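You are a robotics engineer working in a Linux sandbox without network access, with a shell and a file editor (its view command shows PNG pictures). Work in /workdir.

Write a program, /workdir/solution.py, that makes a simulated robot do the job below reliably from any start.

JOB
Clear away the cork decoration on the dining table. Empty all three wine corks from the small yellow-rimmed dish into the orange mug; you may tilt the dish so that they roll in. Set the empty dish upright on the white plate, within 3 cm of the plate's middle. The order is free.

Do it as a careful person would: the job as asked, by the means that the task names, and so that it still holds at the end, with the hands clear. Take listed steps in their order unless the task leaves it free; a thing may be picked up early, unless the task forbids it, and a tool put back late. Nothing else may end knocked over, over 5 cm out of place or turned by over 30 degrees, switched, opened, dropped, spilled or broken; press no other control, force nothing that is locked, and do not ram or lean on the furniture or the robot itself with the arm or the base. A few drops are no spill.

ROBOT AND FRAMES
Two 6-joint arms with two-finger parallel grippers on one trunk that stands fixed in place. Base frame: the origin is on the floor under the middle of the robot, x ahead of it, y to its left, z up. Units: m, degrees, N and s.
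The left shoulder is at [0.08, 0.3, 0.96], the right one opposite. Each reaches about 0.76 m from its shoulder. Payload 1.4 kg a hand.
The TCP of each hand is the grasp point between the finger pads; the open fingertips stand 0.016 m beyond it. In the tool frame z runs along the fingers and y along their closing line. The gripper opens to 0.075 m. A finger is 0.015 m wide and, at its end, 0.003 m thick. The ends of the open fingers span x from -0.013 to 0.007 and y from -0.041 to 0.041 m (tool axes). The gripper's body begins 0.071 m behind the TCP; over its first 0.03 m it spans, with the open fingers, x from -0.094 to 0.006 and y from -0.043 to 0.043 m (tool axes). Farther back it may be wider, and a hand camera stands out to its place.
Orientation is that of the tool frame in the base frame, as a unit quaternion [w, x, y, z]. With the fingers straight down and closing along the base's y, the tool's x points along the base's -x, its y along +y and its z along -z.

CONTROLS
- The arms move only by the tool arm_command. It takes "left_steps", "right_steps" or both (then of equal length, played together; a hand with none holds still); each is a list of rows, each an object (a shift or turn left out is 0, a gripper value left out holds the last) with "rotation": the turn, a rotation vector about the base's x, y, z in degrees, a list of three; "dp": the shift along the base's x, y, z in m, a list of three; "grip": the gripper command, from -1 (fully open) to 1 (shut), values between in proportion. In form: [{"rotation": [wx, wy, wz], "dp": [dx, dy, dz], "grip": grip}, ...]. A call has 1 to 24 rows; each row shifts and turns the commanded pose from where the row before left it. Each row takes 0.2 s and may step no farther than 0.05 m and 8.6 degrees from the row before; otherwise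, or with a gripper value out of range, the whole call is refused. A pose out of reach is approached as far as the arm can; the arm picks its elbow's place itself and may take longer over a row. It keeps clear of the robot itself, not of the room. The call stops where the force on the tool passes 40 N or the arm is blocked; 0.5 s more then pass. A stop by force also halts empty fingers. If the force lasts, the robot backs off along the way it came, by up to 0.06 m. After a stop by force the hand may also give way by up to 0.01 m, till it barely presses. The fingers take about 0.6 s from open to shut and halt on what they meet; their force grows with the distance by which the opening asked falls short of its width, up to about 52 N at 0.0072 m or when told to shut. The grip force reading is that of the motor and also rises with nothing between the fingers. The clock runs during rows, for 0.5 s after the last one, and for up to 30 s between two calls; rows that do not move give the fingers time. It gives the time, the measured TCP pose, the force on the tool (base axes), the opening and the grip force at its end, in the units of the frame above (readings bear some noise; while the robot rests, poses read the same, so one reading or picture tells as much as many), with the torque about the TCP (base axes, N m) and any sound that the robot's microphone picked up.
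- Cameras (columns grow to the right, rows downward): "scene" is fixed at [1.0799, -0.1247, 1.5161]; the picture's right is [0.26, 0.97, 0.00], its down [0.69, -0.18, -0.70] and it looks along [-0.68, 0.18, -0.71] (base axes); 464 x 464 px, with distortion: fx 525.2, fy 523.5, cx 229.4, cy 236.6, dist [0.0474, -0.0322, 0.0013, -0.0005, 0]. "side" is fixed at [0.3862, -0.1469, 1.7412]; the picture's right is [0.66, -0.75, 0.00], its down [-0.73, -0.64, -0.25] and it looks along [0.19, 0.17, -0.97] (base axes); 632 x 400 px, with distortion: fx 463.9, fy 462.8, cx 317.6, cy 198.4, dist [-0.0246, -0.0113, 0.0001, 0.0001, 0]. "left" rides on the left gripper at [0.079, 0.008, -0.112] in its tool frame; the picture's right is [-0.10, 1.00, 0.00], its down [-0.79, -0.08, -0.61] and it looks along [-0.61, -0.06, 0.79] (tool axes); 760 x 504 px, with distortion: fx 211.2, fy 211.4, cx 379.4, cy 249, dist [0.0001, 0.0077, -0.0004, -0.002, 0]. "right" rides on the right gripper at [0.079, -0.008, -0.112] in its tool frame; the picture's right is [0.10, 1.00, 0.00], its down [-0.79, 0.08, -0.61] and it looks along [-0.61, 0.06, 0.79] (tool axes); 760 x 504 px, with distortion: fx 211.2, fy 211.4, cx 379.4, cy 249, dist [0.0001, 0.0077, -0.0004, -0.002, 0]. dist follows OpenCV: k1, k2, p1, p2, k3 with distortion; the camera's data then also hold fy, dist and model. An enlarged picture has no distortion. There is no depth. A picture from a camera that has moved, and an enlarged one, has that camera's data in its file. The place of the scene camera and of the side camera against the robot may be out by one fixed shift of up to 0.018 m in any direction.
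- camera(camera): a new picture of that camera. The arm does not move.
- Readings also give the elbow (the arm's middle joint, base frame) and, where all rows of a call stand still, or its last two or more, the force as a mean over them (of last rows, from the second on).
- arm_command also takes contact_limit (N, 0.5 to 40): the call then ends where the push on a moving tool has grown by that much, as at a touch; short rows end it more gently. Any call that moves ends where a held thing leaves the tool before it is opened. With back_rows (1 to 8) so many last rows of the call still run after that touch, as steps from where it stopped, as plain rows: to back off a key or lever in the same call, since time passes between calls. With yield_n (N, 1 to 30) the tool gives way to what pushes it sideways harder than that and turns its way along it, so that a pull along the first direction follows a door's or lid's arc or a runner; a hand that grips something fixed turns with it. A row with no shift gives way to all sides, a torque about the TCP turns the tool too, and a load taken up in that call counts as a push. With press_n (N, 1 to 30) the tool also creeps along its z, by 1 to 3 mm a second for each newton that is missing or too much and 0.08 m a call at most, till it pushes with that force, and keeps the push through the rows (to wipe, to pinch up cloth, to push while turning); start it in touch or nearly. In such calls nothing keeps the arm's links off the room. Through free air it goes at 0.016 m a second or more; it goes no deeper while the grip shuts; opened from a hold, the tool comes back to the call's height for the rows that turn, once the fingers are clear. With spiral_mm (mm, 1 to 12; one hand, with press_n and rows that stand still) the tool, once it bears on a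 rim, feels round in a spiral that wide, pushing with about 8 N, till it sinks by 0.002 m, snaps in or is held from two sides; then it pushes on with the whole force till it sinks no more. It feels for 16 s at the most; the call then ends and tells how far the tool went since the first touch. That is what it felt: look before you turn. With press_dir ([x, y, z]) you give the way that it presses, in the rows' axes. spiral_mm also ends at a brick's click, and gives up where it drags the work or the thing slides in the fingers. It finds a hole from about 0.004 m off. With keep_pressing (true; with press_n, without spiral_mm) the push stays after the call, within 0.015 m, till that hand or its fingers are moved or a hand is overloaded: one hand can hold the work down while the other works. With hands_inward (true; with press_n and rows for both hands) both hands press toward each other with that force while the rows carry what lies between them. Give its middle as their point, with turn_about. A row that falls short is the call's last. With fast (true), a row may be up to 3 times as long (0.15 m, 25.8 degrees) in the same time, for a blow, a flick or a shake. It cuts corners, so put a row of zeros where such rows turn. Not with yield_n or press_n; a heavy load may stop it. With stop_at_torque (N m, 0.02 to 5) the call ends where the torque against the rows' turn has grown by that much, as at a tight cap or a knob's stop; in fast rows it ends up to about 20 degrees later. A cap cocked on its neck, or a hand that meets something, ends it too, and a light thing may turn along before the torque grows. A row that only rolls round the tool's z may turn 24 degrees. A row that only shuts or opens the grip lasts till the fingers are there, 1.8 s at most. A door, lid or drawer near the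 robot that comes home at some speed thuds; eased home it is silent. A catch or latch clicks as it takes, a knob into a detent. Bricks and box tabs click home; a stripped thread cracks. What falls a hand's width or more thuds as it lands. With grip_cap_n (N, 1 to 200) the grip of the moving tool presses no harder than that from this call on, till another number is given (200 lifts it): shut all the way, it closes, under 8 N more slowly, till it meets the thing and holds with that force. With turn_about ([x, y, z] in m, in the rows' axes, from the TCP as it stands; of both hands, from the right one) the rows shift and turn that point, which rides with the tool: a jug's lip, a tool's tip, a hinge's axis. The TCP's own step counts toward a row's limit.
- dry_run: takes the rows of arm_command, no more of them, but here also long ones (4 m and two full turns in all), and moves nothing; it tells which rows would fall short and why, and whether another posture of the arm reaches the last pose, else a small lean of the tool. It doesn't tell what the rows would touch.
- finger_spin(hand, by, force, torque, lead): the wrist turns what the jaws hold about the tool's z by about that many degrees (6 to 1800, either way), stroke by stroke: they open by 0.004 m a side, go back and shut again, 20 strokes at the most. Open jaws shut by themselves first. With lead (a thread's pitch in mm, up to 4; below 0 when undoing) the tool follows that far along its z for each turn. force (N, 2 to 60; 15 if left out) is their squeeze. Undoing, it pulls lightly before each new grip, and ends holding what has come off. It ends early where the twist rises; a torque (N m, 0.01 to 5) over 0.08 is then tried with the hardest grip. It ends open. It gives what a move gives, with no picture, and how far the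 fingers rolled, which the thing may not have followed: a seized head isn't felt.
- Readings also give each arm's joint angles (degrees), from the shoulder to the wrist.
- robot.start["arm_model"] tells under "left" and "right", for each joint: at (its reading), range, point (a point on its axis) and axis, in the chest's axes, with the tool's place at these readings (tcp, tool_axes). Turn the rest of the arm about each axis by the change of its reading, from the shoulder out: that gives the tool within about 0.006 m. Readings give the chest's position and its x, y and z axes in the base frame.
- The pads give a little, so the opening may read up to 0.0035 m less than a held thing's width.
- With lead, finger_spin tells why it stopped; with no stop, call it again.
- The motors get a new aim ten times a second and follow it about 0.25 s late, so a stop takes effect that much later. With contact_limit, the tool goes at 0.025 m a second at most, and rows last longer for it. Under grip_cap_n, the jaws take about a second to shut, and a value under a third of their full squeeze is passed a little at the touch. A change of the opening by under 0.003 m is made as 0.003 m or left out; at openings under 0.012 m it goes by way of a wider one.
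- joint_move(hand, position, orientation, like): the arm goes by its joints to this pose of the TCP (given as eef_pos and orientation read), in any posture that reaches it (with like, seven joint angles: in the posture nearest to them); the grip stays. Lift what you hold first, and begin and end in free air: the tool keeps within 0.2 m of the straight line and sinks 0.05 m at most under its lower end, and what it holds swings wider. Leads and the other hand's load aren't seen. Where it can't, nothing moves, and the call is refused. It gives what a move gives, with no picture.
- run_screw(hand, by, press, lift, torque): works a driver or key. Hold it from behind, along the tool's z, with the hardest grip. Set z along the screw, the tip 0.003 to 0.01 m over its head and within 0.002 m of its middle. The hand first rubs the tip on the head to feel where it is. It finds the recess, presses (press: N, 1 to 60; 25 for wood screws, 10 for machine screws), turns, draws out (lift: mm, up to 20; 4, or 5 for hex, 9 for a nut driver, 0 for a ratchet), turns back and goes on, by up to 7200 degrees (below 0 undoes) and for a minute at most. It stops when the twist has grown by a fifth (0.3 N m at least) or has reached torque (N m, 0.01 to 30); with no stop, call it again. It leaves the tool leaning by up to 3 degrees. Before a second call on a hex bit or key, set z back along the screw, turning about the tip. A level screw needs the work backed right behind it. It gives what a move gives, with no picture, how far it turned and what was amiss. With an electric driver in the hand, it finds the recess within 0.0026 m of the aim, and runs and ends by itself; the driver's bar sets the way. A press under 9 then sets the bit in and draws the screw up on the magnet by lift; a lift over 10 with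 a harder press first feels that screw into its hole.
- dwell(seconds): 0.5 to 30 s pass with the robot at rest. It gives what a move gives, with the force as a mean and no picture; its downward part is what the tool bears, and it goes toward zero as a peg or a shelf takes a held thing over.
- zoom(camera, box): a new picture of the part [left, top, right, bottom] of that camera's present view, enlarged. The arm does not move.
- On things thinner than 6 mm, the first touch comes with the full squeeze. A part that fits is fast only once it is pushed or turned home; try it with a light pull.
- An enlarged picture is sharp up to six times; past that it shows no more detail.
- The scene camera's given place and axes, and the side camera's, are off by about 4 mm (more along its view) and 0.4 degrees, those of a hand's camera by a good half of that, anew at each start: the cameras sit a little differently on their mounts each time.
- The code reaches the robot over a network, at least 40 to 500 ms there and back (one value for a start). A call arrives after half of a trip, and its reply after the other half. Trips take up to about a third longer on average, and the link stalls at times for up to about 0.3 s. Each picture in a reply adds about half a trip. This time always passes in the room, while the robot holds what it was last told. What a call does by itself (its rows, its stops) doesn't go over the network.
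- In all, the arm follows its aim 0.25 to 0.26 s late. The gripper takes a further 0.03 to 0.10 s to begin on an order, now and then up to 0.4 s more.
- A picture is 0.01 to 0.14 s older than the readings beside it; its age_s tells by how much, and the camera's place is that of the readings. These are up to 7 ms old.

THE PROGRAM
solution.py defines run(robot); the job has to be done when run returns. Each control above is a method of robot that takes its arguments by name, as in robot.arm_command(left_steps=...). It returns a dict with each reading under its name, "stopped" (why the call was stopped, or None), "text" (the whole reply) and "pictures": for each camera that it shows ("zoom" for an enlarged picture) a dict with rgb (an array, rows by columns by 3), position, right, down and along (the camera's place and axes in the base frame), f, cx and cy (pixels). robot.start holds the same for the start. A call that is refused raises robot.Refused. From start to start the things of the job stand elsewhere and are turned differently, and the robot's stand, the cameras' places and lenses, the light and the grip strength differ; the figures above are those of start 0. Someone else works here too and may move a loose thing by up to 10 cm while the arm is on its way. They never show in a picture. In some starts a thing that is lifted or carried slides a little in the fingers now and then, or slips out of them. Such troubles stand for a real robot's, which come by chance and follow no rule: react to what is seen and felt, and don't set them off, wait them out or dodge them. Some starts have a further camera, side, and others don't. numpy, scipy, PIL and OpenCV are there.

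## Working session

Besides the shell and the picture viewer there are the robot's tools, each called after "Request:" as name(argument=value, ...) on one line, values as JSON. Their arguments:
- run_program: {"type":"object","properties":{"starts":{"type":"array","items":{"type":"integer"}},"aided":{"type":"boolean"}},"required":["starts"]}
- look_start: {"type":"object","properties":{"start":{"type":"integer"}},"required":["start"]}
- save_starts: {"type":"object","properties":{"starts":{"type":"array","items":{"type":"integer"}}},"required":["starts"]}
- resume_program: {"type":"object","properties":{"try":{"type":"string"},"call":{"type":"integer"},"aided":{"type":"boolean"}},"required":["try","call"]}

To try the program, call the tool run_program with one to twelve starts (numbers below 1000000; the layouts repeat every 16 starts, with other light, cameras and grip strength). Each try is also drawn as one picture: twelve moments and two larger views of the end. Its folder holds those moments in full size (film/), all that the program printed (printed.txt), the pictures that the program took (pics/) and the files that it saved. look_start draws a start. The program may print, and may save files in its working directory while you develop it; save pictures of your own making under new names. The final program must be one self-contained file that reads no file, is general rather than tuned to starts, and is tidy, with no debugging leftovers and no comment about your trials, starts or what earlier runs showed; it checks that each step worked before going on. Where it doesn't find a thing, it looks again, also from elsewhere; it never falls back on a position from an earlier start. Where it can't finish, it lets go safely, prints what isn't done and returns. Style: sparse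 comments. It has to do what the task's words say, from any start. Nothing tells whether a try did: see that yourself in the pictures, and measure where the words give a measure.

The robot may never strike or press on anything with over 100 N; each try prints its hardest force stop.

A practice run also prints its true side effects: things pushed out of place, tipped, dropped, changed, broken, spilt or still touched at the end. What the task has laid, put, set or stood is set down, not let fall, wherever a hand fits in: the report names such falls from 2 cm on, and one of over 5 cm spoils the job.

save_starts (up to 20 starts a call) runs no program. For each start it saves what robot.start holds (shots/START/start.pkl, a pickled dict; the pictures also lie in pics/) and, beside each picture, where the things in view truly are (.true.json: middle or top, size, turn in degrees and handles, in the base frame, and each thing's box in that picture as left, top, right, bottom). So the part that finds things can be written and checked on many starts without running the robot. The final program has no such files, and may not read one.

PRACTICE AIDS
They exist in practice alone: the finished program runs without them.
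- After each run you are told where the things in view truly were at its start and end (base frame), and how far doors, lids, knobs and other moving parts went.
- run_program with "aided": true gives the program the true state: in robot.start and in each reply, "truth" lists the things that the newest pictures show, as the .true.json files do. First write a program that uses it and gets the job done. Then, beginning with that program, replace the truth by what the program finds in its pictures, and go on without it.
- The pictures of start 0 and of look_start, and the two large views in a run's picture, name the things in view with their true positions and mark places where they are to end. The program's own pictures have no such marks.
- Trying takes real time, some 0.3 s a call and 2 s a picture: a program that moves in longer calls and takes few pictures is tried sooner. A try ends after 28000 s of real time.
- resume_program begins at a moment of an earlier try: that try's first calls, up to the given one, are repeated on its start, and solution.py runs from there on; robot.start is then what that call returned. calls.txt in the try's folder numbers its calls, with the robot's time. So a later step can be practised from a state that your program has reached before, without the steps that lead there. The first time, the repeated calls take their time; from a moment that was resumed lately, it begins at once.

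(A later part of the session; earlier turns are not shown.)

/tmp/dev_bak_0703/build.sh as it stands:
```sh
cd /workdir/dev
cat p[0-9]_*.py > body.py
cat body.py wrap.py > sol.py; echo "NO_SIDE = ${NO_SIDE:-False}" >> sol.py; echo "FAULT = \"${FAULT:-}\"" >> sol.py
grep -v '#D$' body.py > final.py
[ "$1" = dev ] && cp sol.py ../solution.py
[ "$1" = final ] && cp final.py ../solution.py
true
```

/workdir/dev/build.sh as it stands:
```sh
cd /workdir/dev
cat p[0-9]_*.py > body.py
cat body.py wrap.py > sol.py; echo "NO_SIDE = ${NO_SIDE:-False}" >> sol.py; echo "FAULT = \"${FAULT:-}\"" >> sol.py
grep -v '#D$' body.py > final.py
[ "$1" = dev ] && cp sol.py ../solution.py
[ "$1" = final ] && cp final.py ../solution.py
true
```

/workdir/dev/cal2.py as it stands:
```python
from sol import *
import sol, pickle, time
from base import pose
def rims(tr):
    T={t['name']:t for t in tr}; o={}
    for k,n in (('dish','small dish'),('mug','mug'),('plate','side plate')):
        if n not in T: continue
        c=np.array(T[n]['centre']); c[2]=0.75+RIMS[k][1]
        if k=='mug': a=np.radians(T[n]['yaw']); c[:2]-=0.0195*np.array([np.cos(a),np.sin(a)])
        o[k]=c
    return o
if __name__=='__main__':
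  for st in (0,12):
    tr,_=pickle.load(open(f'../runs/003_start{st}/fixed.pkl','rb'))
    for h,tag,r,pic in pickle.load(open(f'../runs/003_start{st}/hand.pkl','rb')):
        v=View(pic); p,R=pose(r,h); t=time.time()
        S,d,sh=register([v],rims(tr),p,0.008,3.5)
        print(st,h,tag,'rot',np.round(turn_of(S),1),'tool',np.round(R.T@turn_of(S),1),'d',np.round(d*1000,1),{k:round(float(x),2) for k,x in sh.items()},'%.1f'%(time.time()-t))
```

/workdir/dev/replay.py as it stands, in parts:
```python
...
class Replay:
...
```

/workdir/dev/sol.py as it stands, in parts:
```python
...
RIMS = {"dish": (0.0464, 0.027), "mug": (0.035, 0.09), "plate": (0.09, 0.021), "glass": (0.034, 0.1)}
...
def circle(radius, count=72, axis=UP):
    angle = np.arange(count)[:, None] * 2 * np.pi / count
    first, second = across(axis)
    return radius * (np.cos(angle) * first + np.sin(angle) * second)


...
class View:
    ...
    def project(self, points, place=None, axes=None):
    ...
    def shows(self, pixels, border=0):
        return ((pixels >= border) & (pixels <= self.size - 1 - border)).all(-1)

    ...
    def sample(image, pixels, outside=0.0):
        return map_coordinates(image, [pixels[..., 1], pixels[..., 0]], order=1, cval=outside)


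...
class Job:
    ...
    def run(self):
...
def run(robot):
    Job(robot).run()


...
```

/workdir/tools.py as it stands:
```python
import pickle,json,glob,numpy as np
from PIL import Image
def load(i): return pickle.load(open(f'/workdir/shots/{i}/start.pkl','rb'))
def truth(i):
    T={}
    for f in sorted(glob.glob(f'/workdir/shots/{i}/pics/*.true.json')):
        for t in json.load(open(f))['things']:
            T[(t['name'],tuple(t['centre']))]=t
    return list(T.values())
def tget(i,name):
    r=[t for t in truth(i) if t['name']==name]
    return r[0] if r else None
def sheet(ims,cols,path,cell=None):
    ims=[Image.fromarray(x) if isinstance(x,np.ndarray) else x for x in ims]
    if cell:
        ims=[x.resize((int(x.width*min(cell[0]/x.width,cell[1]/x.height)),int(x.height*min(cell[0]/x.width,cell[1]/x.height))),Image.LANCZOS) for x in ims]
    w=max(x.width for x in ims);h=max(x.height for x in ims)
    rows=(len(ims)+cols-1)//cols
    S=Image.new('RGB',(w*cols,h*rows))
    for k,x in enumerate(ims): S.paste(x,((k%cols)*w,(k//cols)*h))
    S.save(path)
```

View /workdir/pics/a.png

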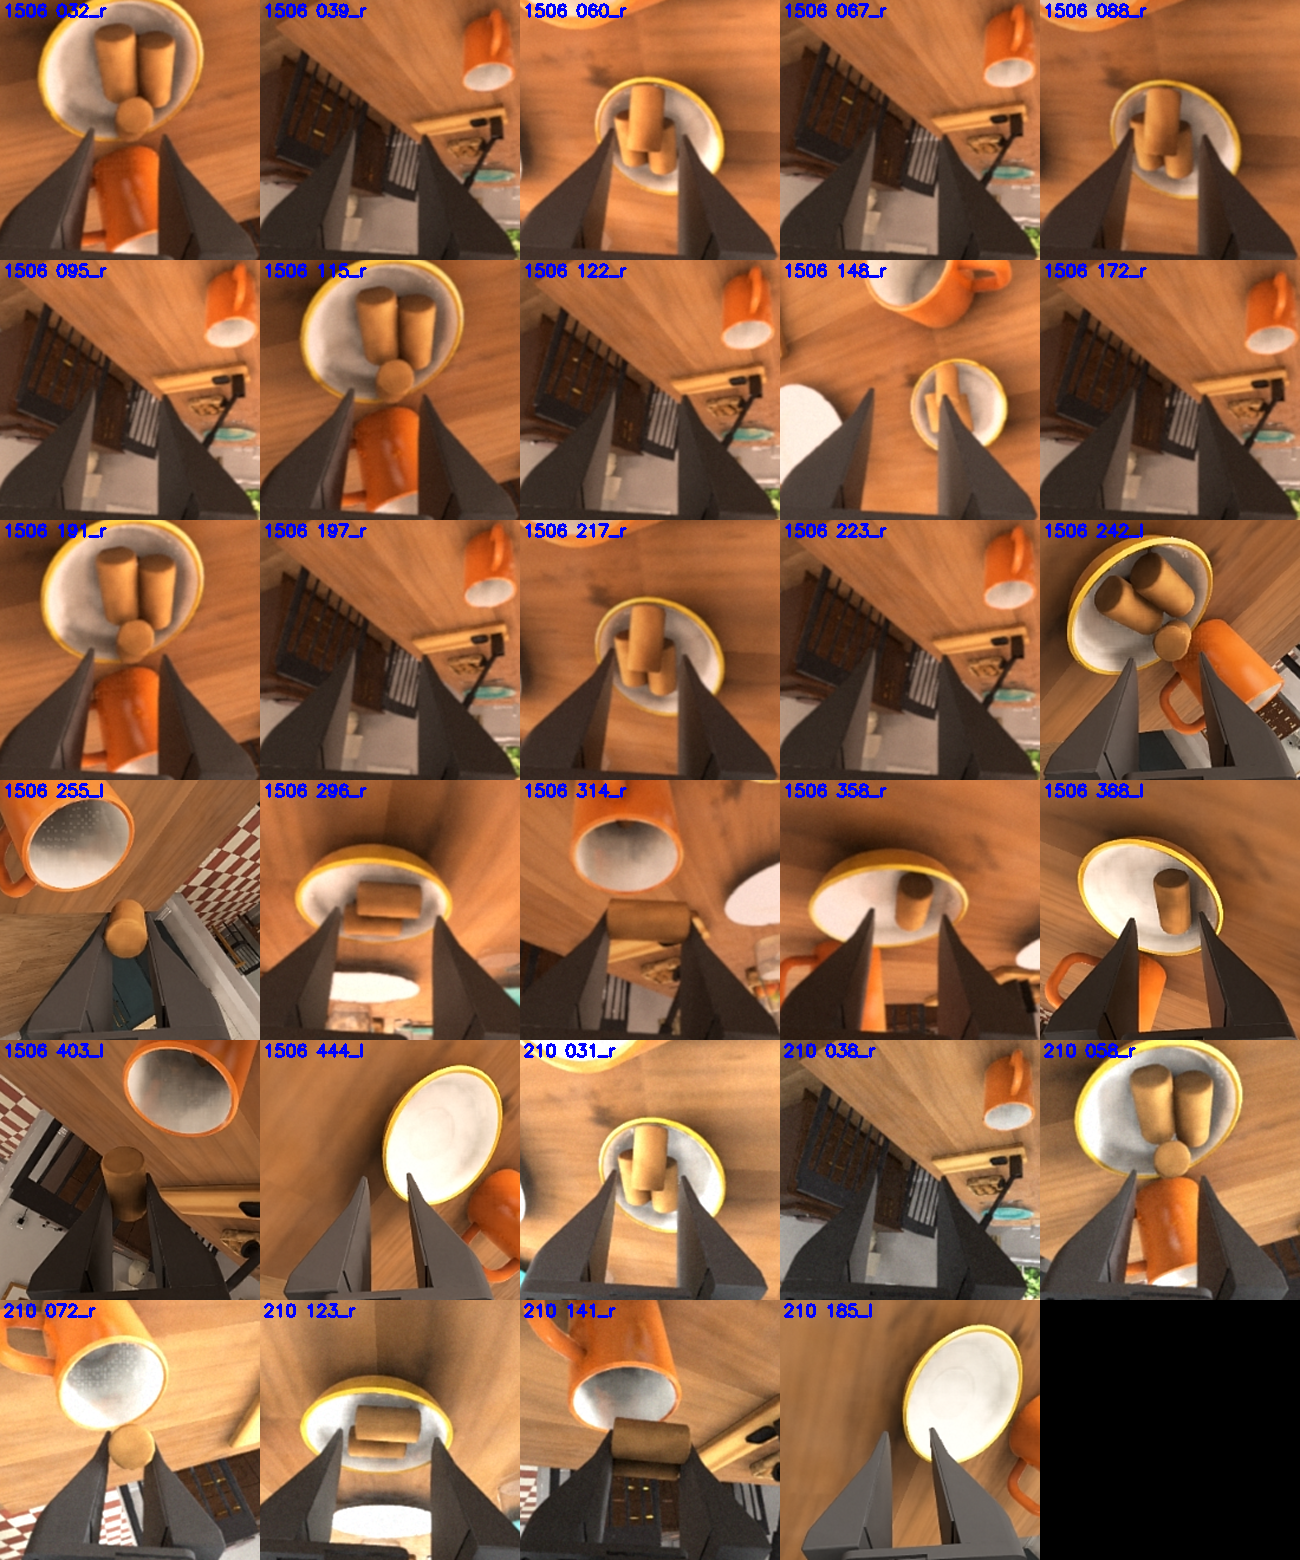

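```bash
cd /workdir/dev; cp ../solution.py /workdir/dev/final_24of24.py; sh build.sh dev; tail -2 ../solution.py
```

```text
NO_SIDE = False
FAULT = ""
```

Request:
run_program(starts=[1506,210])

```text
start 1506: the program ran to its end; ended at 495 s after 471 calls; force stops 0; side effects: none; picture: runs/019_start1506/film.png
truly, at the start (base frame, m): wine cork middle [0.475, 0.061, 0.768], turned 43.0 degrees; mug middle [0.549, -0.044, 0.795], turned -157.0 degrees; wine cork middle [0.498, 0.039, 0.786], turned 53.0 degrees; wine cork middle [0.496, 0.071, 0.772], turned 43.0 degrees; small dish middle [0.481, 0.057, 0.765], turned 45.0 degrees; side plate middle [0.653, 0.235, 0.762], turned 127.0 degrees; tumbler middle [0.449, 0.258, 0.8], turned 45.0 degrees; spoon middle [0.385, 0.372, 0.752], turned -135.0 degrees
truly, at the end (base frame, m): wine cork middle [0.519, -0.085, 0.767], turned 37.0 degrees; mug middle [0.514, -0.084, 0.795], turned -156.0 degrees; wine cork middle [0.55, -0.069, 0.777], turned 79.0 degrees; wine cork middle [0.544, -0.092, 0.796], turned 15.0 degrees; small dish middle [0.655, 0.235, 0.77], turned 46.0 degrees; side plate middle [0.653, 0.235, 0.762], turned 127.0 degrees; tumbler middle [0.449, 0.258, 0.8], turned 45.0 degrees; spoon middle [0.385, 0.372, 0.752], turned -135.0 degrees; dinner plate middle [0.502, 0.488, 0.762], turned 45.0 degrees
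truly, parts that move: nutcracker lever turns from 0 (shut) to 60 (open) degrees: 0.1 at the start, 0.1 to 0.1 on the way, 0.1 at the end
Setback: the dish is not where it was
Setback: the dish is not where it was
Setback: the dish is not where it was
Setback: the dish is not where it was
Setback: the dish is not where it was
Setback: the dish is not where it was
Setback: the dish is not where it was
Setback: the dish is not where it was

start 210: the program ran to its end; ended at 193 s after 207 calls; force stops 0; side effects: none; picture: runs/019_start210/film.png
truly, at the start (base frame, m): wine cork middle [0.475, 0.061, 0.768], turned 43.0 degrees; mug middle [0.549, -0.044, 0.795], turned -157.0 degrees; wine cork middle [0.498, 0.039, 0.786], turned 53.0 degrees; wine cork middle [0.496, 0.071, 0.772], turned 43.0 degrees; small dish middle [0.481, 0.057, 0.765], turned 45.0 degrees; side plate middle [0.653, 0.235, 0.762], turned 127.0 degrees; tumbler middle [0.449, 0.258, 0.8], turned 45.0 degrees; spoon middle [0.385, 0.372, 0.752], turned -135.0 degrees
truly, at the end (base frame, m): wine cork middle [0.552, -0.041, 0.777], turned 48.0 degrees; mug middle [0.549, -0.044, 0.795], turned -157.0 degrees; wine cork middle [0.579, -0.053, 0.777], turned 99.0 degrees; wine cork middle [0.574, -0.028, 0.777], turned 143.0 degrees; small dish middle [0.651, 0.236, 0.77], turned 52.0 degrees; side plate middle [0.653, 0.235, 0.762], turned 127.0 degrees; tumbler middle [0.449, 0.258, 0.8], turned 45.0 degrees; spoon middle [0.385, 0.372, 0.752], turned -135.0 degrees; dinner plate middle [0.502, 0.488, 0.762], turned 45.0 degrees
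truly, parts that move: nutcracker lever turns from 0 (shut) to 60 (open) degrees: 0.1 at the start, 0.1 to 0.1 on the way, 0.1 at the end
```

```bash
cd /workdir/runs; cp ../dev/final_24of24.py ../solution.py; for s in 1506 210; do echo == $s; grep -E "register|locate|SETBACK|plan|height|shut" 019_start$s/log.txt | head -$([ $s = 1506 ] && echo 44 || echo 22) | cut -c1-125; done
```

```text
== 1506
5 height 0.7469 plate 0.7778
6 locate scene dish [0.4829 0.0470 0.7469]
7 locate scene mug [0.5678 -0.0468 0.7469]
8 locate scene plate [0.6586 0.2247 0.7469]
8 locate scene glass [0.4540 0.2480 0.7469]
9 register side [-0.6534 -0.4801 -0.3157] [-15.4 7.5 -0.7407] {dish:0.89 mug:1.00 plate:0.99}
10 register right [-1.15 0.5372 -3.4] [-1.19 -10.3 -2.3] {mug:0.93 plate:0.99}
11 register left [2.0 -2.3 -4.0] [-1.5 -4.8 5.8] {dish:0.64 mug:0.94 plate:1.00}
15 plan right -1.24 [0.4981 0.0282 0.7885] 0.0390 [41.9 55.5 56.4 48.2 1.7 -78.9]
20 register right [-2.3 -1.6 -2.5] [-0.1164 -11.9 -6.0] {dish:0.53 mug:0.44 plate:0.74}
29 register right [-2.8 -1.01 -2.7] [1.35 -10.9 -2.8] {plate:0.99}
29 SETBACK the dish is not where it was
35 register right [-1.10 0.3244 -2.9] [0.1513 -7.4 -4.1] {mug:0.93 plate:1.00}
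36 register left [1.8 -2.5 -4.0] [-2.7 -3.7 4.9] {dish:0.75 mug:0.94 plate:1.00}
40 plan right -1.22 [0.4975 0.0300 0.7885] 0.0390 [37.1 57.1 50.9 57.1 15.1 94.0]
45 register right [-1.8 -0.7899 -2.4] [7.1 -11.0 -4.0] {dish:0.42 mug:0.78 plate:0.60}
53 register right [-2.2 -1.13 -1.9] [7.1 -9.2 -5.2] {plate:0.58}
53 SETBACK the dish is not where it was
59 register right [-1.06 0.3081 -2.8] [2.6 -7.6 -6.4] {mug:1.00 plate:1.00}
60 register left [1.8 -2.5 -3.8] [-3.2 -3.7 4.3] {dish:0.74 mug:0.99 plate:0.96}
64 plan right -4.3 [0.4973 0.0302 0.7886] 0.0390 [37.1 57.1 50.9 57.1 15.1 93.9]
69 register right [-1.8 -0.8677 -2.5] [7.0 -11.1 -3.8] {dish:0.44 mug:0.72 plate:0.62}
77 register right [-2.0 -1.14 -2.3] [7.3 -10.2 -6.0] {plate:0.56}
77 SETBACK the dish is not where it was
89 register right [-1.12 0.5498 -3.0] [0.4211 -8.8 -3.8] {mug:0.97 plate:1.00}
90 register left [1.9 -2.5 -3.9] [-2.8 -3.4 4.8] {dish:0.72 mug:0.96 plate:1.00}
94 plan right -4.3 [0.4981 0.0283 0.7884] 0.0390 [41.9 55.4 56.4 48.2 1.7 -79.0]
99 register right [-2.1 -0.8078 -2.8] [1.41 -11.5 -4.6] {mug:0.42 plate:0.86}
107 register right [-2.3 -1.34 -2.5] [0.9800 -11.5 -5.6] {mug:0.33 plate:0.69}
107 SETBACK the dish is not where it was
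113 register right [-1.05 0.3496 -2.9] [-0.0656 -8.1 -4.2] {plate:1.00 mug:0.96}
114 register left [1.8 -2.5 -4.0] [-2.4 -3.2 4.8] {dish:0.76 mug:0.85 plate:1.00}
118 plan right -4.5 [0.4962 0.0312 0.7876] 0.0390 [50.4 71.3 34.0 62.9 33.7 -63.1]
123 register right [-1.8 -3.4 -1.6] [-0.5991 -9.8 -5.0] {mug:0.82 plate:0.50}
136 register right [-1.8 -3.4 -1.6] [-0.5079 -10.0 -4.6] {plate:0.51 mug:0.82}
136 SETBACK the dish is not where it was
140 register right [-1.15 0.3487 -2.9] [2.2 -7.6 -5.2] {mug:1.00 plate:1.00}
141 register left [1.9 -2.5 -3.9] [-2.4 -4.1 5.0] {dish:0.68 mug:0.94 plate:0.97}
145 plan right -7.2 [0.4975 0.0300 0.7885] 0.0390 [37.1 57.2 50.8 57.1 15.1 93.8]
150 register right [-1.9 -0.9423 -2.4] [7.0 -11.3 -4.0] {dish:0.53 mug:0.75 plate:0.61}
158 register right [-2.2 -1.24 -2.1] [7.9 -9.0 -5.3] {plate:0.58}
158 SETBACK the dish is not where it was
164 register right [-1.21 0.3349 -3.0] [-0.0186 -8.2 -4.2] {mug:0.96 plate:1.00}
165 register left [2.0 -2.4 -3.9] [-2.1 -4.3 5.4] {dish:0.64 mug:0.94 plate:1.00}
== 210
5 height 0.7448 plate 0.9583
6 locate scene dish [0.4732 0.0515 0.7448]
7 locate scene mug [0.5582 -0.0414 0.7448]
8 locate scene plate [0.6459 0.2304 0.7448]
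8 locate scene glass [0.4420 0.2520 0.7448]
9 register side [-0.2311 -0.0429 0.1810] [1.31 3.5 -16.2] {dish:0.71 mug:0.90 plate:1.00}
10 register right [-1.48 -0.4831 -2.2] [-14.5 -5.1 -4.7] {dish:0.79 mug:1.00 plate:0.68}
11 register left [1.8 -2.2 -3.2] [-9.9 -3.8 3.8] {dish:0.75 mug:0.90 plate:0.97}
15 plan right -1.38 [0.4886 0.0330 0.7870] 0.0390 [42.9 54.6 58.5 47.0 1.7 -78.7]
20 register right [-2.1 -1.40 -1.7] [-8.2 -10.5 -4.1] {plate:0.75 dish:0.78 mug:0.47}
29 register right [-2.3 -1.48 -1.7] [-7.8 -11.2 -3.1] {mug:0.38 plate:0.68 dish:0.72}
37 shut 0.0222
44 register right [-2.6 -0.0632 -1.6] [-10.6 -7.6 -7.0] {mug:0.83 plate:0.56}
55 register right [-2.6 -0.5008 -1.5] [-10.2 -9.5 -5.1] {mug:0.75 plate:0.51}
63 register right [-2.0 -0.0245 -1.5] [-9.0 -10.8 -5.4] {mug:0.67}
70 locate scene dish [0.4759 0.0512 0.7448]
72 register right [-1.40 -0.4251 -1.9] [-15.5 -4.4 -4.1] {dish:0.92 mug:1.00 plate:0.74}
73 register left [1.8 -2.4 -3.2] [-10.3 -3.0 2.8] {dish:0.94 mug:0.94 plate:0.99}
77 plan right -5.8 [0.4649 0.0455 0.7679] 0.0560 [38.4 54.0 63.4 35.3 -12.5 -22.3]
82 register right [-2.6 -0.1966 -1.5] [-10.0 -10.5 -6.2] {dish:0.89 mug:0.89}
91 register right [-2.1 -0.8066 -1.5] [-10.2 -10.2 -7.8] {dish:0.81}
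100 shut 0.0416
```

```bash
cd /workdir/dev; cat > t_col.py <<'E'
import sol; from sol import *; from replay import *
sol.log=lambda *a: None
_seek=sol.seek_rim; seen=set()
def seek(view,name,guess,span):
    c,s=_seek(view,name,guess,span); n=sol._STATE['n']
    if name in('dish','mug') and (n,name) not in seen and view.size[0]==760 and n<140:
        seen.add((n,name)); band=view.project(c+circle(RIMS[name][0]+0.0018)); col=view.sample(view.tint,band)>0.1
        inn=view.project(c+circle(RIMS[name][0]-0.004)); ok=view.shows(inn)
        rgb=np.median([view.sample(view.rgb[...,k],inn)[ok] for k in range(3)],1)
        print(n,name,'score %.2f yellow %.2f'%(s,np.median(view.sample(view.yellow,band)[col])),'inner tint',np.percentile(view.sample(view.tint,inn)[ok],[25,50,75]).round(2),rgb.round(),'white %.2f'%view.sample(view.white,inn).mean())
    return c,s
sol.seek_rim=seek
try: Job(Replay('../runs/019_start1506',140)).run()
except End as e: pass
E
python3 t_col.py | grep -v Setb | grep -E "dish|^(10|11|20) mug"
```

```text
10 dish score 0.49 yellow 0.46 inner tint [0.16 0.18 0.33] [218. 162. 130.] white 0.51
10 mug score 0.74 yellow 0.38 inner tint [0.17 0.18 0.19] [226. 186. 157.] white 0.64
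11 dish score 0.66 yellow 0.61 inner tint [0.13 0.14 0.2 ] [178. 145. 115.] white 0.70
11 mug score 0.91 yellow 0.46 inner tint [0.1  0.14 0.19] [237. 202. 173.] white 0.77
14 dish score 0.59 yellow 0.58 inner tint [0.17 0.18 0.21] [173. 135. 111.] white 0.54
15 dish score 0.79 yellow 0.65 inner tint [0.13 0.16 0.19] [186. 151. 127.] white 0.70
20 dish score 0.58 yellow 0.54 inner tint [0.14 0.18 0.22] [217. 173. 145.] white 0.61
20 mug score 0.54 yellow 0.43 inner tint [0.13 0.16 0.2 ] [240. 201. 174.] white 0.56
29 dish score 0.41 yellow 0.46 inner tint [0.17 0.21 0.28] [197. 155. 107.] white 0.41
35 dish score 0.47 yellow 0.50 inner tint [0.17 0.2  0.28] [225. 171. 141.] white 0.48
36 dish score 0.69 yellow 0.59 inner tint [0.12 0.15 0.2 ] [150. 126.  97.] white 0.68
39 dish score 0.59 yellow 0.55 inner tint [0.17 0.18 0.2 ] [189. 147. 123.] white 0.56
40 dish score 0.79 yellow 0.65 inner tint [0.13 0.16 0.19] [146. 121. 103.] white 0.69
45 dish score 0.56 yellow 0.59 inner tint [0.13 0.19 0.22] [209. 164. 134.] white 0.58
53 dish score 0.44 yellow 0.45 inner tint [0.16 0.2  0.27] [152. 110.  79.] white 0.43
59 dish score 0.47 yellow 0.50 inner tint [0.18 0.19 0.29] [224. 167. 133.] white 0.46
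60 dish score 0.67 yellow 0.59 inner tint [0.12 0.14 0.21] [141. 115.  93.] white 0.68
63 dish score 0.58 yellow 0.56 inner tint [0.17 0.18 0.2 ] [177. 141. 119.] white 0.55
64 dish score 0.80 yellow 0.65 inner tint [0.13 0.15 0.18] [173. 143. 119.] white 0.73
69 dish score 0.56 yellow 0.59 inner tint [0.15 0.19 0.23] [202. 159. 126.] white 0.57
77 dish score 0.45 yellow 0.43 inner tint [0.15 0.2  0.27] [168. 115.  85.] white 0.45
89 dish score 0.47 yellow 0.51 inner tint [0.17 0.2  0.3 ] [231. 169. 125.] white 0.48
90 dish score 0.67 yellow 0.59 inner tint [0.12 0.15 0.21] [145. 119.  94.] white 0.67
93 dish score 0.59 yellow 0.55 inner tint [0.17 0.18 0.2 ] [180. 141. 118.] white 0.56
94 dish score 0.81 yellow 0.66 inner tint [0.13 0.15 0.19] [169. 136. 116.] white 0.73
99 dish score 0.58 yellow 0.48 inner tint [0.13 0.17 0.21] [206. 165. 141.] white 0.64
107 dish score 0.39 yellow 0.43 inner tint [0.17 0.21 0.28] [179. 136.  98.] white 0.41
113 dish score 0.49 yellow 0.51 inner tint [0.17 0.19 0.31] [226. 171. 134.] white 0.49
114 dish score 0.68 yellow 0.60 inner tint [0.13 0.14 0.2 ] [154. 124.  97.] white 0.68
117 dish score 0.60 yellow 0.53 inner tint [0.17 0.18 0.2 ] [191. 150. 124.] white 0.57
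118 dish score 0.80 yellow 0.65 inner tint [0.13 0.15 0.19] [169. 139. 118.] white 0.72
123 dish score 0.51 yellow 0.49 inner tint [0.14 0.17 0.21] [202. 155. 127.] white 0.57
136 dish score 0.49 yellow 0.46 inner tint [0.15 0.17 0.21] [189. 144. 116.] white 0.55
```

```bash
cd /workdir/dev && ls && wc -l p[0-9]_*.py && cat p1_head.py p2_view.py
```

```text
__pycache__
base.py
body.py
build.sh
cal1.py
cal2.py
cal3.py
ed.py
final.py
final_24of24.py
g1.py
mug.pkl
mug_data.py
mugsheet.py
p1_head.py
p2_view.py
p3_corks.py
p4_plan.py
p5_hand.py
p6_job.py
pic.py
replay.py
sol.py
standoff.py
stray.pkl
stray_data.py
t_col.py
t_cork.py
t_dbl.py
t_first.py
t_h.py
t_hold.py
t_lag.py
t_lag2.py
t_map.py
t_moved.py
t_mug.py
t_mug0.py
t_mug2.py
t_onplate.py
t_plan.py
t_plan2.py
t_r1.py
t_second.py
t_set.py
t_set2.py
t_sil.py
t_stray.py
t_top.py
t_wb.py
v0.py
wrap.py
x1.py
   65 p1_head.py
  248 p2_view.py
  276 p3_corks.py
  395 p4_plan.py
  163 p5_hand.py
  421 p6_job.py
 1568 total
"""Pick the corks out of the dish into the mug, then set the dish on the plate."""
from copy import copy
from dataclasses import dataclass
from itertools import combinations, islice, product

import cv2
import numpy as np
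from scipy.ndimage import map_coordinates
from scipy.optimize import least_squares
from scipy.spatial.transform import Rotation

UP = np.array([0.0, 0.0, 1.0])
USUAL_TABLE_HEIGHT = 0.75
CORKS = 3
CORK_RADIUS, CORK_HALF = 0.0115, 0.021
# Radius and height of the circle where each thing's white face ends.
RIMS = {"dish": (0.0464, 0.027), "mug": (0.035, 0.09), "plate": (0.09, 0.021), "glass": (0.034, 0.1)}

# Faces of the dish and the plate: distance from the axis, height over the table.
BOWL_INNER = np.array([[0, 0.006], [0.022, 0.0065], [0.03, 0.01], [0.036, 0.0145], [0.042, 0.0215], [0.0464, 0.028]])
BOWL_OUTER = np.array([[0, 0], [0.024, 0], [0.032, 0.0055], [0.039, 0.012], [0.045, 0.02], [0.05, 0.028]])
PLATE_TOP = np.array([[0, 0.005], [0.048, 0.006], [0.058, 0.018], [0.09, 0.023]])
WELL = 0.007


def unit(v):
    v = np.asarray(v, float)
    return v / np.maximum(np.linalg.norm(v, axis=-1, keepdims=True), 1e-12)


def norm(v):
    return np.linalg.norm(v, axis=-1)


def turn(degrees):
    return Rotation.from_rotvec(degrees, degrees=True).as_matrix()


def turn_of(matrix):
    return Rotation.from_matrix(matrix).as_rotvec(degrees=True)


def grid(*axes):
    return np.stack(np.meshgrid(*axes, indexing="ij"), -1).reshape(-1, len(axes))


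def across(axis):
    """Two unit vectors square to the axis and to each other."""
    helper = np.where(np.abs(axis[..., 2:]) < 0.9, UP, [1.0, 0.0, 0.0])
    first = unit(np.cross(helper, axis))
    return first, np.cross(axis, first)


def circle(radius, count=72, axis=UP):
    angle = np.arange(count)[:, None] * 2 * np.pi / count
    first, second = across(axis)
    return radius * (np.cos(angle) * first + np.sin(angle) * second)


def tipping(axis, onto):
    """The smallest turn that takes one unit vector to another."""
    normal = np.cross(axis, onto)
    return turn(unit(normal) * np.degrees(np.arctan2(norm(normal), axis @ onto)))


# ---------------------------------------------------------------- pictures

class View:
    """A picture with its camera; place and axes can be corrected."""

    def __init__(self, picture):
        self.place = np.array(picture["position"], float)
        axes = np.array([picture["right"], picture["down"], picture["along"]], float).T
        self.axes = Rotation.from_matrix(axes).as_matrix()
        self.focal = np.array([picture["f"], picture.get("fy", picture["f"])], float)
        self.centre = np.array([picture["cx"], picture["cy"]], float)
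        self.dist = np.array(picture.get("dist", np.zeros(5)), float)
        self.rgb = cv2.GaussianBlur(np.asarray(picture["rgb"], np.float32), (0, 0), 0.8)
        self.size = np.array(self.rgb.shape[1::-1])
        red, green, self.blue = np.moveaxis(self.rgb, 2, 0)
        self.colour = red - 1.6 * self.blue
        self.tint = (red - self.blue) / (red + self.blue + 20)
        self.yellow = (green - self.blue) / np.maximum(red - self.blue, 20)
        self.white = (np.clip((0.26 - np.abs(self.tint)) / 0.12, 0, 1)
                      * np.clip((self.blue - 45) / 35, 0, 1))
        self.shaded = np.clip(4.2 - 7 * red / (cv2.dilate(red * (self.tint > 0.4), np.ones((15, 15))) + 1), 0, 1)

    def face(self, name):
        """What may lie within a rim: white, and in the mug deep shade as well."""
        return np.maximum(self.white, self.shaded) if name == "mug" else self.white

    def project(self, points, place=None, axes=None):
        local = (points - (self.place if place is None else place)) @ (self.axes if axes is None else axes)
        flat = np.clip(local[..., :2] / np.maximum(local[..., 2:], 1e-3), -2.5, 2.5)
        if self.dist.any():
            k1, k2, p1, p2, k3 = self.dist
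            x, y = flat[..., 0], flat[..., 1]
            r2 = x * x + y * y
            gain = 1 + r2 * (k1 + r2 * (k2 + r2 * k3))
            flat = np.stack([x * gain + 2 * p1 * x * y + p2 * (r2 + 2 * x * x),
                             y * gain + p1 * (r2 + 2 * y * y) + 2 * p2 * x * y], -1)
        return flat * self.focal + self.centre

    def shows(self, pixels, border=0):
        return ((pixels >= border) & (pixels <= self.size - 1 - border)).all(-1)

    def scale(self, point):
        """Pixels per metre at a point."""
        return self.focal[0] / max((point - self.place) @ self.axes[:, 2], 0.02)

    @staticmethod
    def sample(image, pixels, outside=0.0):
        return map_coordinates(image, [pixels[..., 1], pixels[..., 0]], order=1, cval=outside)


def outward(outline):
    tangent = np.roll(outline, -1, -2) - np.roll(outline, 1, -2)
    normal = unit(np.stack([tangent[..., 1], -tangent[..., 0]], -1))
    return normal * np.sign(((outline - outline.mean(-2, keepdims=True)) * normal).sum((-2, -1), keepdims=True))


def rim_edges(view, name, outline, reach):
    """Where white turns to colour near an outline: points, normals and which were found."""
    normal = outward(outline)
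    steps = np.arange(-reach - 3, reach + 3.01, 0.5)
    pixels = outline[:, None] + steps[None, :, None] * normal[:, None]
    colour, tint, white = (view.sample(image, pixels, np.nan) for image in (view.colour, view.tint, view.face(name)))
    rise = np.zeros_like(colour)
    rise[:, 6:-6] = ((colour[:, 8:-4] - colour[:, 4:-8])
                     * (np.maximum(white[:, :-12], white[:, 2:-10]) > 0.6)
                     * (np.maximum(tint[:, 12:], tint[:, 9:-3]) > 0.17))
    rise = np.nan_to_num(rise)
    best = np.clip((rise * (1 - 0.3 * np.abs(steps) / (reach + 3))).argmax(1), 1, len(steps) - 2)
    before, peak, after = (rise[np.arange(len(best)), best + k] for k in (-1, 0, 1))
    shift = np.clip(0.5 * (before - after) / np.minimum(before - 2 * peak + after, -1e-6), -0.5, 0.5)
    return outline + (steps[best] + 0.5 * shift)[:, None] * normal, normal, peak > 16


def rim_score(view, name, rings):
    """How much each ring looks like the end of a white face, from 0 to 1."""
    outline = view.project(rings)
    normal = outward(outline) * max(1.6, 0.002 * view.scale(rings.mean((0, 1))))
    inner = view.sample(view.face(name), outline - 1.3 * normal)
    outer = view.sample(np.clip(view.tint / 0.3, 0, 1), outline + 0.9 * normal)
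    return (inner * outer).mean(1)


def rim_map(view, name, middle, half, normal=UP):
    """Centres on a plane around a point and how much each looks like the middle of this rim."""
    radius, pitch = RIMS[name][0], 0.002
    pad = int(radius / pitch) + 5
    side = np.arange(-int(half / pitch) - pad, int(half / pitch) + pad + 1) * pitch
    points = middle + grid(side, side, [0.0]).reshape(len(side), len(side), 3) @ tipping(UP, normal).T
    pixels = view.project(points)

    def ring(image, offset):
        flat = view.sample(image, pixels)
        for i, j, _ in np.round(circle(radius + offset, 40) / pitch).astype(int) + pad:
            yield flat[i:i + len(side) - 2 * pad, j:j + len(side) - 2 * pad]

    if name == "glass":
        sides = zip(ring(view.tint, -0.006), ring(view.tint, 0), ring(view.tint, 0.006), ring(view.blue, 0))
        marks = (np.clip((np.minimum(a, c) - b) / 0.08, 0, 1) * (light > 90) for a, b, c, light in sides)
    else:
        marks = map(np.multiply, ring(view.white, -0.005), ring(np.clip(view.tint / 0.3, 0, 1), 0.003))
    return points[pad:-pad, pad:-pad].reshape(-1, 3), sum(marks).ravel() / 40


def seek_rim(view, name, guess, span):
    """The centre within span of the guess, across the line of sight, that fits the picture best."""
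    sight = unit(guess - view.place)
    basis = np.array([*across(sight), sight])
    best, score = guess, 0.0
    for span, step in ((span, max(0.003, span / 22)), (0.005, 0.001)):
        side = np.arange(-span, span + 1e-6, step)
        offsets = grid(side, side, np.array([-0.05, 0, 0.05]) * min(norm(guess - view.place), 0.25))
        centres = best + offsets[norm(offsets[:, :2]) <= span + 1e-6] @ basis
        scores = rim_score(view, name, centres[:, None] + circle(RIMS[name][0], 40))
        best, score = centres[scores.argmax()], scores.max()
    return best, score


@dataclass
class Rim:
    centre: np.ndarray
    normal: np.ndarray
    share: float = 0.0


def fit_rim(views, name, guess, slack, normal=UP, sway=0.01):
    """A rim's pose, and the share of it that agrees with the best of the pictures."""
    ring, tilts = circle(RIMS[name][0], 72, normal), np.array(across(normal))
    prior, state = np.r_[[slack] * 3, sway, sway], np.zeros(5)
    noises = [max(0.5, 0.0003 * view.scale(guess)) for view in views]

    def outlines(x):
        return [view.project(guess + x[:3] + ring @ turn(x[3:] @ tilts).T) for view in views]

    def misfits(x):
        return [((outline - points) * normals).sum(1)[found] / noise
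                for outline, (points, normals, found), noise in zip(outlines(x), edges, noises)]

    for reach in (0.004, 0.002, 0.0012):
        edges = [rim_edges(view, name, outline, max(2.0, reach * view.scale(guess)))
                 for view, outline in zip(views, outlines(state))]
        if sum(found.sum() for _, _, found in edges) < 12:
            return Rim(guess, normal)
        state = least_squares(lambda x: np.concatenate(misfits(x) + [x / prior]), state,
                              loss="cauchy", x_scale=prior).x
    share = max((np.abs(misfit) < 1.8).sum() for misfit in misfits(state)) / len(ring)
    return Rim(guess + state[:3], turn(state[3:] @ tilts) @ normal, share)


def right_colour(view, name, rim):
    """Tells the dish's yellow band from the mug's orange one."""
    band = view.project(rim.centre + circle(RIMS[name][0] + 0.0018, 72, rim.normal))
    coloured = view.sample(view.tint, band) > 0.1
    if name not in ("dish", "mug") or not coloured.any():
        return True
    yellow = np.median(view.sample(view.yellow, band)[coloured])
    return yellow > 0.53 if name == "dish" else yellow < 0.66


def level_rims(view, name, middle, half):
    """Centres near a level square that may be those of this rim, the likeliest first."""
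    centres, scores = rim_map(view, name, middle, half)
    while scores.max() > (0.6 if name == "glass" else 0.35):
        peak = centres[scores.argmax()]
        scores = np.where(norm(centres - peak) > 0.03, scores, 0)
        rim = Rim(peak, UP, 1.0) if name == "glass" else fit_rim([view], name, peak, 0.02)
        if rim.share > 0.5 and abs(rim.centre[2] - peak[2]) < 0.035 and right_colour(view, name, rim):
            yield rim.centre


def leaning_dish(view, middle, half):
    """The rim near a point that best fits a dish at any slight tilt."""
    peaks = []
    for normal in unit(UP + np.vstack([circle(0, 1), circle(0.2, 8), circle(0.42, 12)])):
        centres, scores = rim_map(view, "dish", middle, half, normal)
        peaks.append((scores.max(), centres[scores.argmax()], normal))
    likeliest = [peaks[0], *sorted(peaks[1:], key=lambda peak: -peak[0])[:3]]
    rims = [fit_rim([view], "dish", centre, 0.01, normal, 10) for _, centre, normal in likeliest]
    return max((rim for rim in rims if abs(rim.centre[2] - middle[2]) < 0.04),
               key=lambda rim: rim.share, default=Rim(middle, UP))


def handle_marks(view, foot, directions):
    """For each direction: above 0 if the picture shows the mug's handle there, below 0 if it shows none."""
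    loop = np.array([[0.053, 0.076], [0.066, 0.072], [0.07, 0.058], [0.07, 0.04], [0.066, 0.026], [0.053, 0.022]])
    points = foot + loop[:, :1] * directions[:, None] + loop[:, 1:] * UP
    sight = unit(points - view.place)
    line = points + np.linspace(-0.12, 0.12, 41)[:, None, None, None] * sight
    pixels = view.project(points)
    free = (BODIES["mug"].distance(line - foot).min(0) > 0.003) & view.shows(pixels)
    tint = view.sample(view.tint, pixels)
    free &= (tint > 0.12) | (view.sample(view.blue, pixels) > 140)
    if not free.any():
        return np.zeros(len(directions))
    orange = np.clip((tint - np.median(tint[free])) / 0.12, 0, 1) * (view.sample(view.yellow, pixels) < 0.62)
    return ((orange - 0.5) * free).mean(1)


def match_rims(view, rims, pivot, slack, twist):
    """The turn about the pivot and the shift of a camera that lay the rims, one by one, on the picture.

    Returns both and the share of each matched rim that agrees. The view itself stays as it is.
    """
    view = copy(view)
    place, axes = view.place, view.axes
    prior = np.r_[[twist] * 3, [slack] * 3]
    state, spread = np.zeros(6), np.diag(prior ** 2)
    seen, shares = {}, {}

    def pose(x):
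        spin = turn(x[:3])
        return pivot + x[3:] + spin @ (place - pivot), spin @ axes

    def misfits(x):
        camera = pose(x)
        return [((view.project(ring, *camera) - points) * normal).sum(1) / noise
                for ring, points, normal, noise in seen.values()]

    for name, centre in rims.items():
        ring = centre + circle(RIMS[name][0])
        if view.shows(view.project(ring)).mean() < 0.4 or unit(place - centre)[2] < 0.2:
            continue
        lever = np.c_[np.radians(np.cross(np.eye(3), centre - pivot).T), np.eye(3)]
        span = 0.004 + 2.6 * np.sqrt(np.linalg.eigvalsh(lever @ spread @ lever.T).max())
        apparent, score = seek_rim(view, name, centre, span)
        if score < 0.25 or not right_colour(view, name, Rim(apparent, UP)):
            continue
        outline = view.project(ring - centre + apparent)
        trial, scale = state, view.scale(centre)
        noise = max(0.5, 0.0004 * scale)
        for attempt, reach in enumerate((0.004, 0.003, 0.0015)):
            points, normal, found = rim_edges(view, name, outline, max(2.0, reach * scale))
            seen[name] = ring[found], points[found], normal[found], noise
            for loss in ("soft_l1", "cauchy")[min(attempt, 1):]:
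                fit = least_squares(lambda x: np.r_[np.concatenate(misfits(x)), x / prior], trial,
                                    loss=loss, x_scale=prior)
                trial = fit.x
            outline = view.project(ring, *pose(trial))
        agree = {key: (np.abs(m) < 1.6).sum() / len(ring) for key, m in zip(seen, misfits(trial))}
        if (agree[name] < 0.36 or np.abs(trial / prior).max() > 3.5
                or any(agree[key] < 0.8 * shares[key] for key in shares)):
            del seen[name]
            continue
        state, shares = trial, agree
        spread = np.linalg.inv(fit.jac.T @ fit.jac / 9 + np.diag(prior ** -2.0))
        view.place, view.axes = pose(state)
    return turn(state[:3]), state[3:], shares
```

```bash
cd /workdir/dev && cat p5_hand.py; cat t_col.py; cat t_wb.py
```

```text
# ---------------------------------------------------------------- cameras and hands

class Setback(Exception):
    """A step did not go as planned; the job looks again and goes on from what it sees."""


class Camera:
    """A camera and the correction that brings its pictures into line with the table."""

    def __init__(self, robot, name, table):
        self.robot, self.name, self.table = robot, name, table
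        self.pivot = np.array(robot.start["pictures"][name]["position"], float)
        self.spin, self.shift = np.eye(3), np.zeros(3)
        self.registered = False

    def doubt(self):
        """How far the correction may be out, in metres and degrees; None once it is final."""
        return None if self.registered else (0.012, 0.5)

    def corrected(self, picture):
        view = View(picture)
        view.place = self.pivot + self.shift + self.spin @ (view.place - self.pivot)
        view.axes = self.spin @ view.axes
        return view

    def look(self):
        return self.corrected(self.robot.camera(camera=self.name)["pictures"][self.name])

    def closeup(self, view, centre, radius):
        """An enlarged picture of a level disc; the view itself if the disc is hardly in it."""
        outline = view.project(centre + circle(radius + 0.012))
        if view.shows(outline).mean() < 0.5:
            return view
        low, high = np.maximum(outline.min(0), 0), np.minimum(outline.max(0), view.size)
        box = [int(value) for value in (*low, *high)]
        return self.corrected(self.robot.zoom(camera=self.name, box=box)["pictures"]["zoom"])

    def register(self, view, names=RIMS):
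        """Correct this camera and its view by the known rims; returns the names of those it matched."""
        rims, pivot = list(self.table.landmarks(view.place, names).items()), self.pivot + self.shift
        spin, shift, shares = np.eye(3), np.zeros(3), {}
        for first in range(len(rims)):
            match = match_rims(view, dict(rims[first:] + rims[:first]), pivot, *self.doubt())
            if sum(match[2].values()) > sum(shares.values()):
                spin, shift, shares = match
            if len(shares) == len(rims):
                break
        view.place, view.axes = pivot + shift + spin @ (view.place - pivot), spin @ view.axes
        self.spin, self.shift = spin @ self.spin, self.shift + shift
        self.registered |= len(shares) > 1
        log("register", self.name, turn_of(self.spin), self.shift * 1000, shares)  #D
        return list(shares)


class Hand(Camera):
    """An arm. Its camera's correction also turns the pose that it reads into its true pose."""

    def __init__(self, robot, name, table):
        super().__init__(robot, name, table)
        self.linkage = Linkage(robot.start["arm_model"][name], np.array(robot.start["chest position"]))
        self.gripping = False
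        self.note(robot.start)

    def doubt(self):
        return (0.006, 1.8) if self.registered else (0.012, 3.5)

    def note(self, reply):
        w, x, y, z = reply[f"{self.name}_orientation"]
        self.read_axes = Rotation.from_quat([x, y, z, w]).as_matrix()
        self.pivot = np.array(reply[f"{self.name}_eef_pos"], float)
        self.width = reply[f"{self.name}_grip_width"]

    @property
    def place(self):
        return self.pivot + self.shift

    @property
    def axes(self):
        return self.spin @ self.read_axes

    def joints(self):
        return self.linkage.joints(self.pivot, self.read_axes)

    def margin(self, places, axes):
        return self.linkage.margin(places - self.shift, self.spin.T @ axes)

    def command(self, rows, **options):
        for first in range(0, len(rows), 24):
            reply = self.robot.arm_command(**{f"{self.name}_steps": rows[first:first + 24]}, **options)
            self.note(reply)
            if reply["stopped"]:
                raise Setback(f"{self.name} hand: {reply['stopped']}")

    def go(self, *poses, stride=0.025):
        """Move through TCP poses in rows no longer than the stride."""
        rows, place, axes = [], self.place, self.axes
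        for next_place, next_axes in poses:
            shift, spin = next_place - place, turn_of(next_axes @ axes.T) @ self.spin
            count = int(np.ceil(max(norm(shift) / stride, norm(spin) / (280 * stride), 1)))
            rows += [{"dp": (shift / count).tolist(), "rotation": (spin / count).tolist()}] * count
            place, axes = next_place, next_axes
        self.command(rows)
        log("  go", self.name, self.place, "off", (self.place - place) * 1000, turn_of(self.axes @ axes.T))  #D

    def ease(self, place, axes, direction, spare=0.012):
        """Close in on a pose along a direction, in ever shorter moves that never turn back.

        Friction leaves each move some millimetres undone; spare limits how much is made up in all.
        """
        budget = (place - self.place) @ direction + spare
        while (left := (place - self.place) @ direction) > 0.001 and budget > 0:
            step = min(max(0.45 * left, 0.003), left, 0.012)
            self.go((place - (left - step) * direction, axes), stride=0.003)
            budget -= max(step, 0.002)

    def lower(self, place, axes):
        """Come straight down to a pose from travel height."""
        self.go((over(place, self.place[2]), axes), (place + 0.022 * UP, axes), stride=0.012)
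        self.ease(place, axes, -UP)

    def rise(self):
        height = self.table.height + TRAVEL
        for _ in range(2):
            if self.place[2] < height - 0.008:
                self.go((over(self.place, height + 0.005), self.axes), stride=0.015)

    def travel(self, place, axes):
        """Go over the things, by the joints, to above a pose."""
        self.rise()
        height = self.table.height + TRAVEL
        start, end = self.joints(), self.linkage.joints(over(place, height) - self.shift, self.spin.T @ axes)
        count = int(max(np.abs(end - start).max() / 5, norm(over(place, height) - self.place) / 0.02)) + 1
        places, turned = self.linkage.pose(np.linspace(start, end, count + 1)[1:])
        self.go(*zip(over(places + self.shift, height), self.spin @ turned), stride=0.03)

    def park(self, inward=12, radius=0.34):
        """Wait high and near the shoulder, with the camera on the table."""
        heading = -inward * np.sign(self.linkage.base[1])
        place = self.linkage.base + turn(heading * UP) @ [radius, 0, 0]
        place[2] = self.table.height + 0.3
        if norm(place - self.pivot) > 0.03:
            self.travel(place + self.shift, self.spin @ leaning(heading, 38, 0))

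    def withdraw(self, distance):
        """Back out along the fingers, then rise."""
        place, axes = self.place, self.axes
        self.ease(place - 0.025 * axes[:, 2], axes, -axes[:, 2], 0.02)
        self.go((place - distance * axes[:, 2], axes), stride=0.012)
        self.rise()

    def holds(self, width, give=0.007):
        self.command([{}])
        return max(width - give, 0.0015) < self.width < width + 0.006

    def open(self, opening):
        self.gripping = False
        self.command([{"grip": float(np.clip(1 - 2 * opening / WIDEST, -1, 1))}])

    def shut(self, force):
        self.gripping = True
        self.command([{"grip": 1.0}, {}, {}, {}], grip_cap_n=force)


import sol; from sol import *; from replay import *
sol.log=lambda *a: None
_seek=sol.seek_rim; seen=set()
def seek(view,name,guess,span):
    c,s=_seek(view,name,guess,span); n=sol._STATE['n']
    if name in('dish','mug') and (n,name) not in seen and view.size[0]==760 and n<140:
        seen.add((n,name)); band=view.project(c+circle(RIMS[name][0]+0.0018)); col=view.sample(view.tint,band)>0.1
        inn=view.project(c+circle(RIMS[name][0]-0.004)); ok=view.shows(inn)
        rgb=np.median([view.sample(view.rgb[...,k],inn)[ok] for k in range(3)],1)
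        print(n,name,'score %.2f yellow %.2f'%(s,np.median(view.sample(view.yellow,band)[col])),'inner tint',np.percentile(view.sample(view.tint,inn)[ok],[25,50,75]).round(2),rgb.round(),'white %.2f'%view.sample(view.white,inn).mean())
    return c,s
sol.seek_rim=seek
try: Job(Replay('../runs/019_start1506',140)).run()
except End as e: pass
from cal2 import *
import sys; sys.path.insert(0,'..')
from tools import *
rows=[]
for i in list(range(16))+list(range(100,120)):
    st=load(i); R=rims(truth(i))
    for c,p in st['pictures'].items():
        v=View(p); m=v.rgb.min(2); top=v.rgb[m>=np.percentile(m,99)].mean(0)
        u=v.project(R['plate']+circle(0.02)); ok=v.shows(u)
        pl=np.median(v.rgb[u[ok,1].astype(int),u[ok,0].astype(int)],0) if ok.any() else np.zeros(3)
        u=v.project(R['dish']-0.027*UP+circle(0.07)); ok=v.shows(u)
        wd=np.median(v.rgb[u[ok,1].astype(int),u[ok,0].astype(int)],0) if ok.any() else np.zeros(3)
        t=lambda a:(a[0]-a[2])/(a[0]+a[2]+20)
        rows.append((t(wd),i,c,top.round(),pl.round(),wd.round(),round(t(top),2),round(t(pl),2)))
rows=[r for r in rows if r[5][0]>60]
rows.sort(key=lambda r:r[0])
for r in rows[:7]+rows[len(rows)//2:len(rows)//2+2]+rows[-7:]: print('%.2f'%r[0],*r[1:])
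print(np.percentile([r[6] for r in rows],[0,5,50,95,100]))
```

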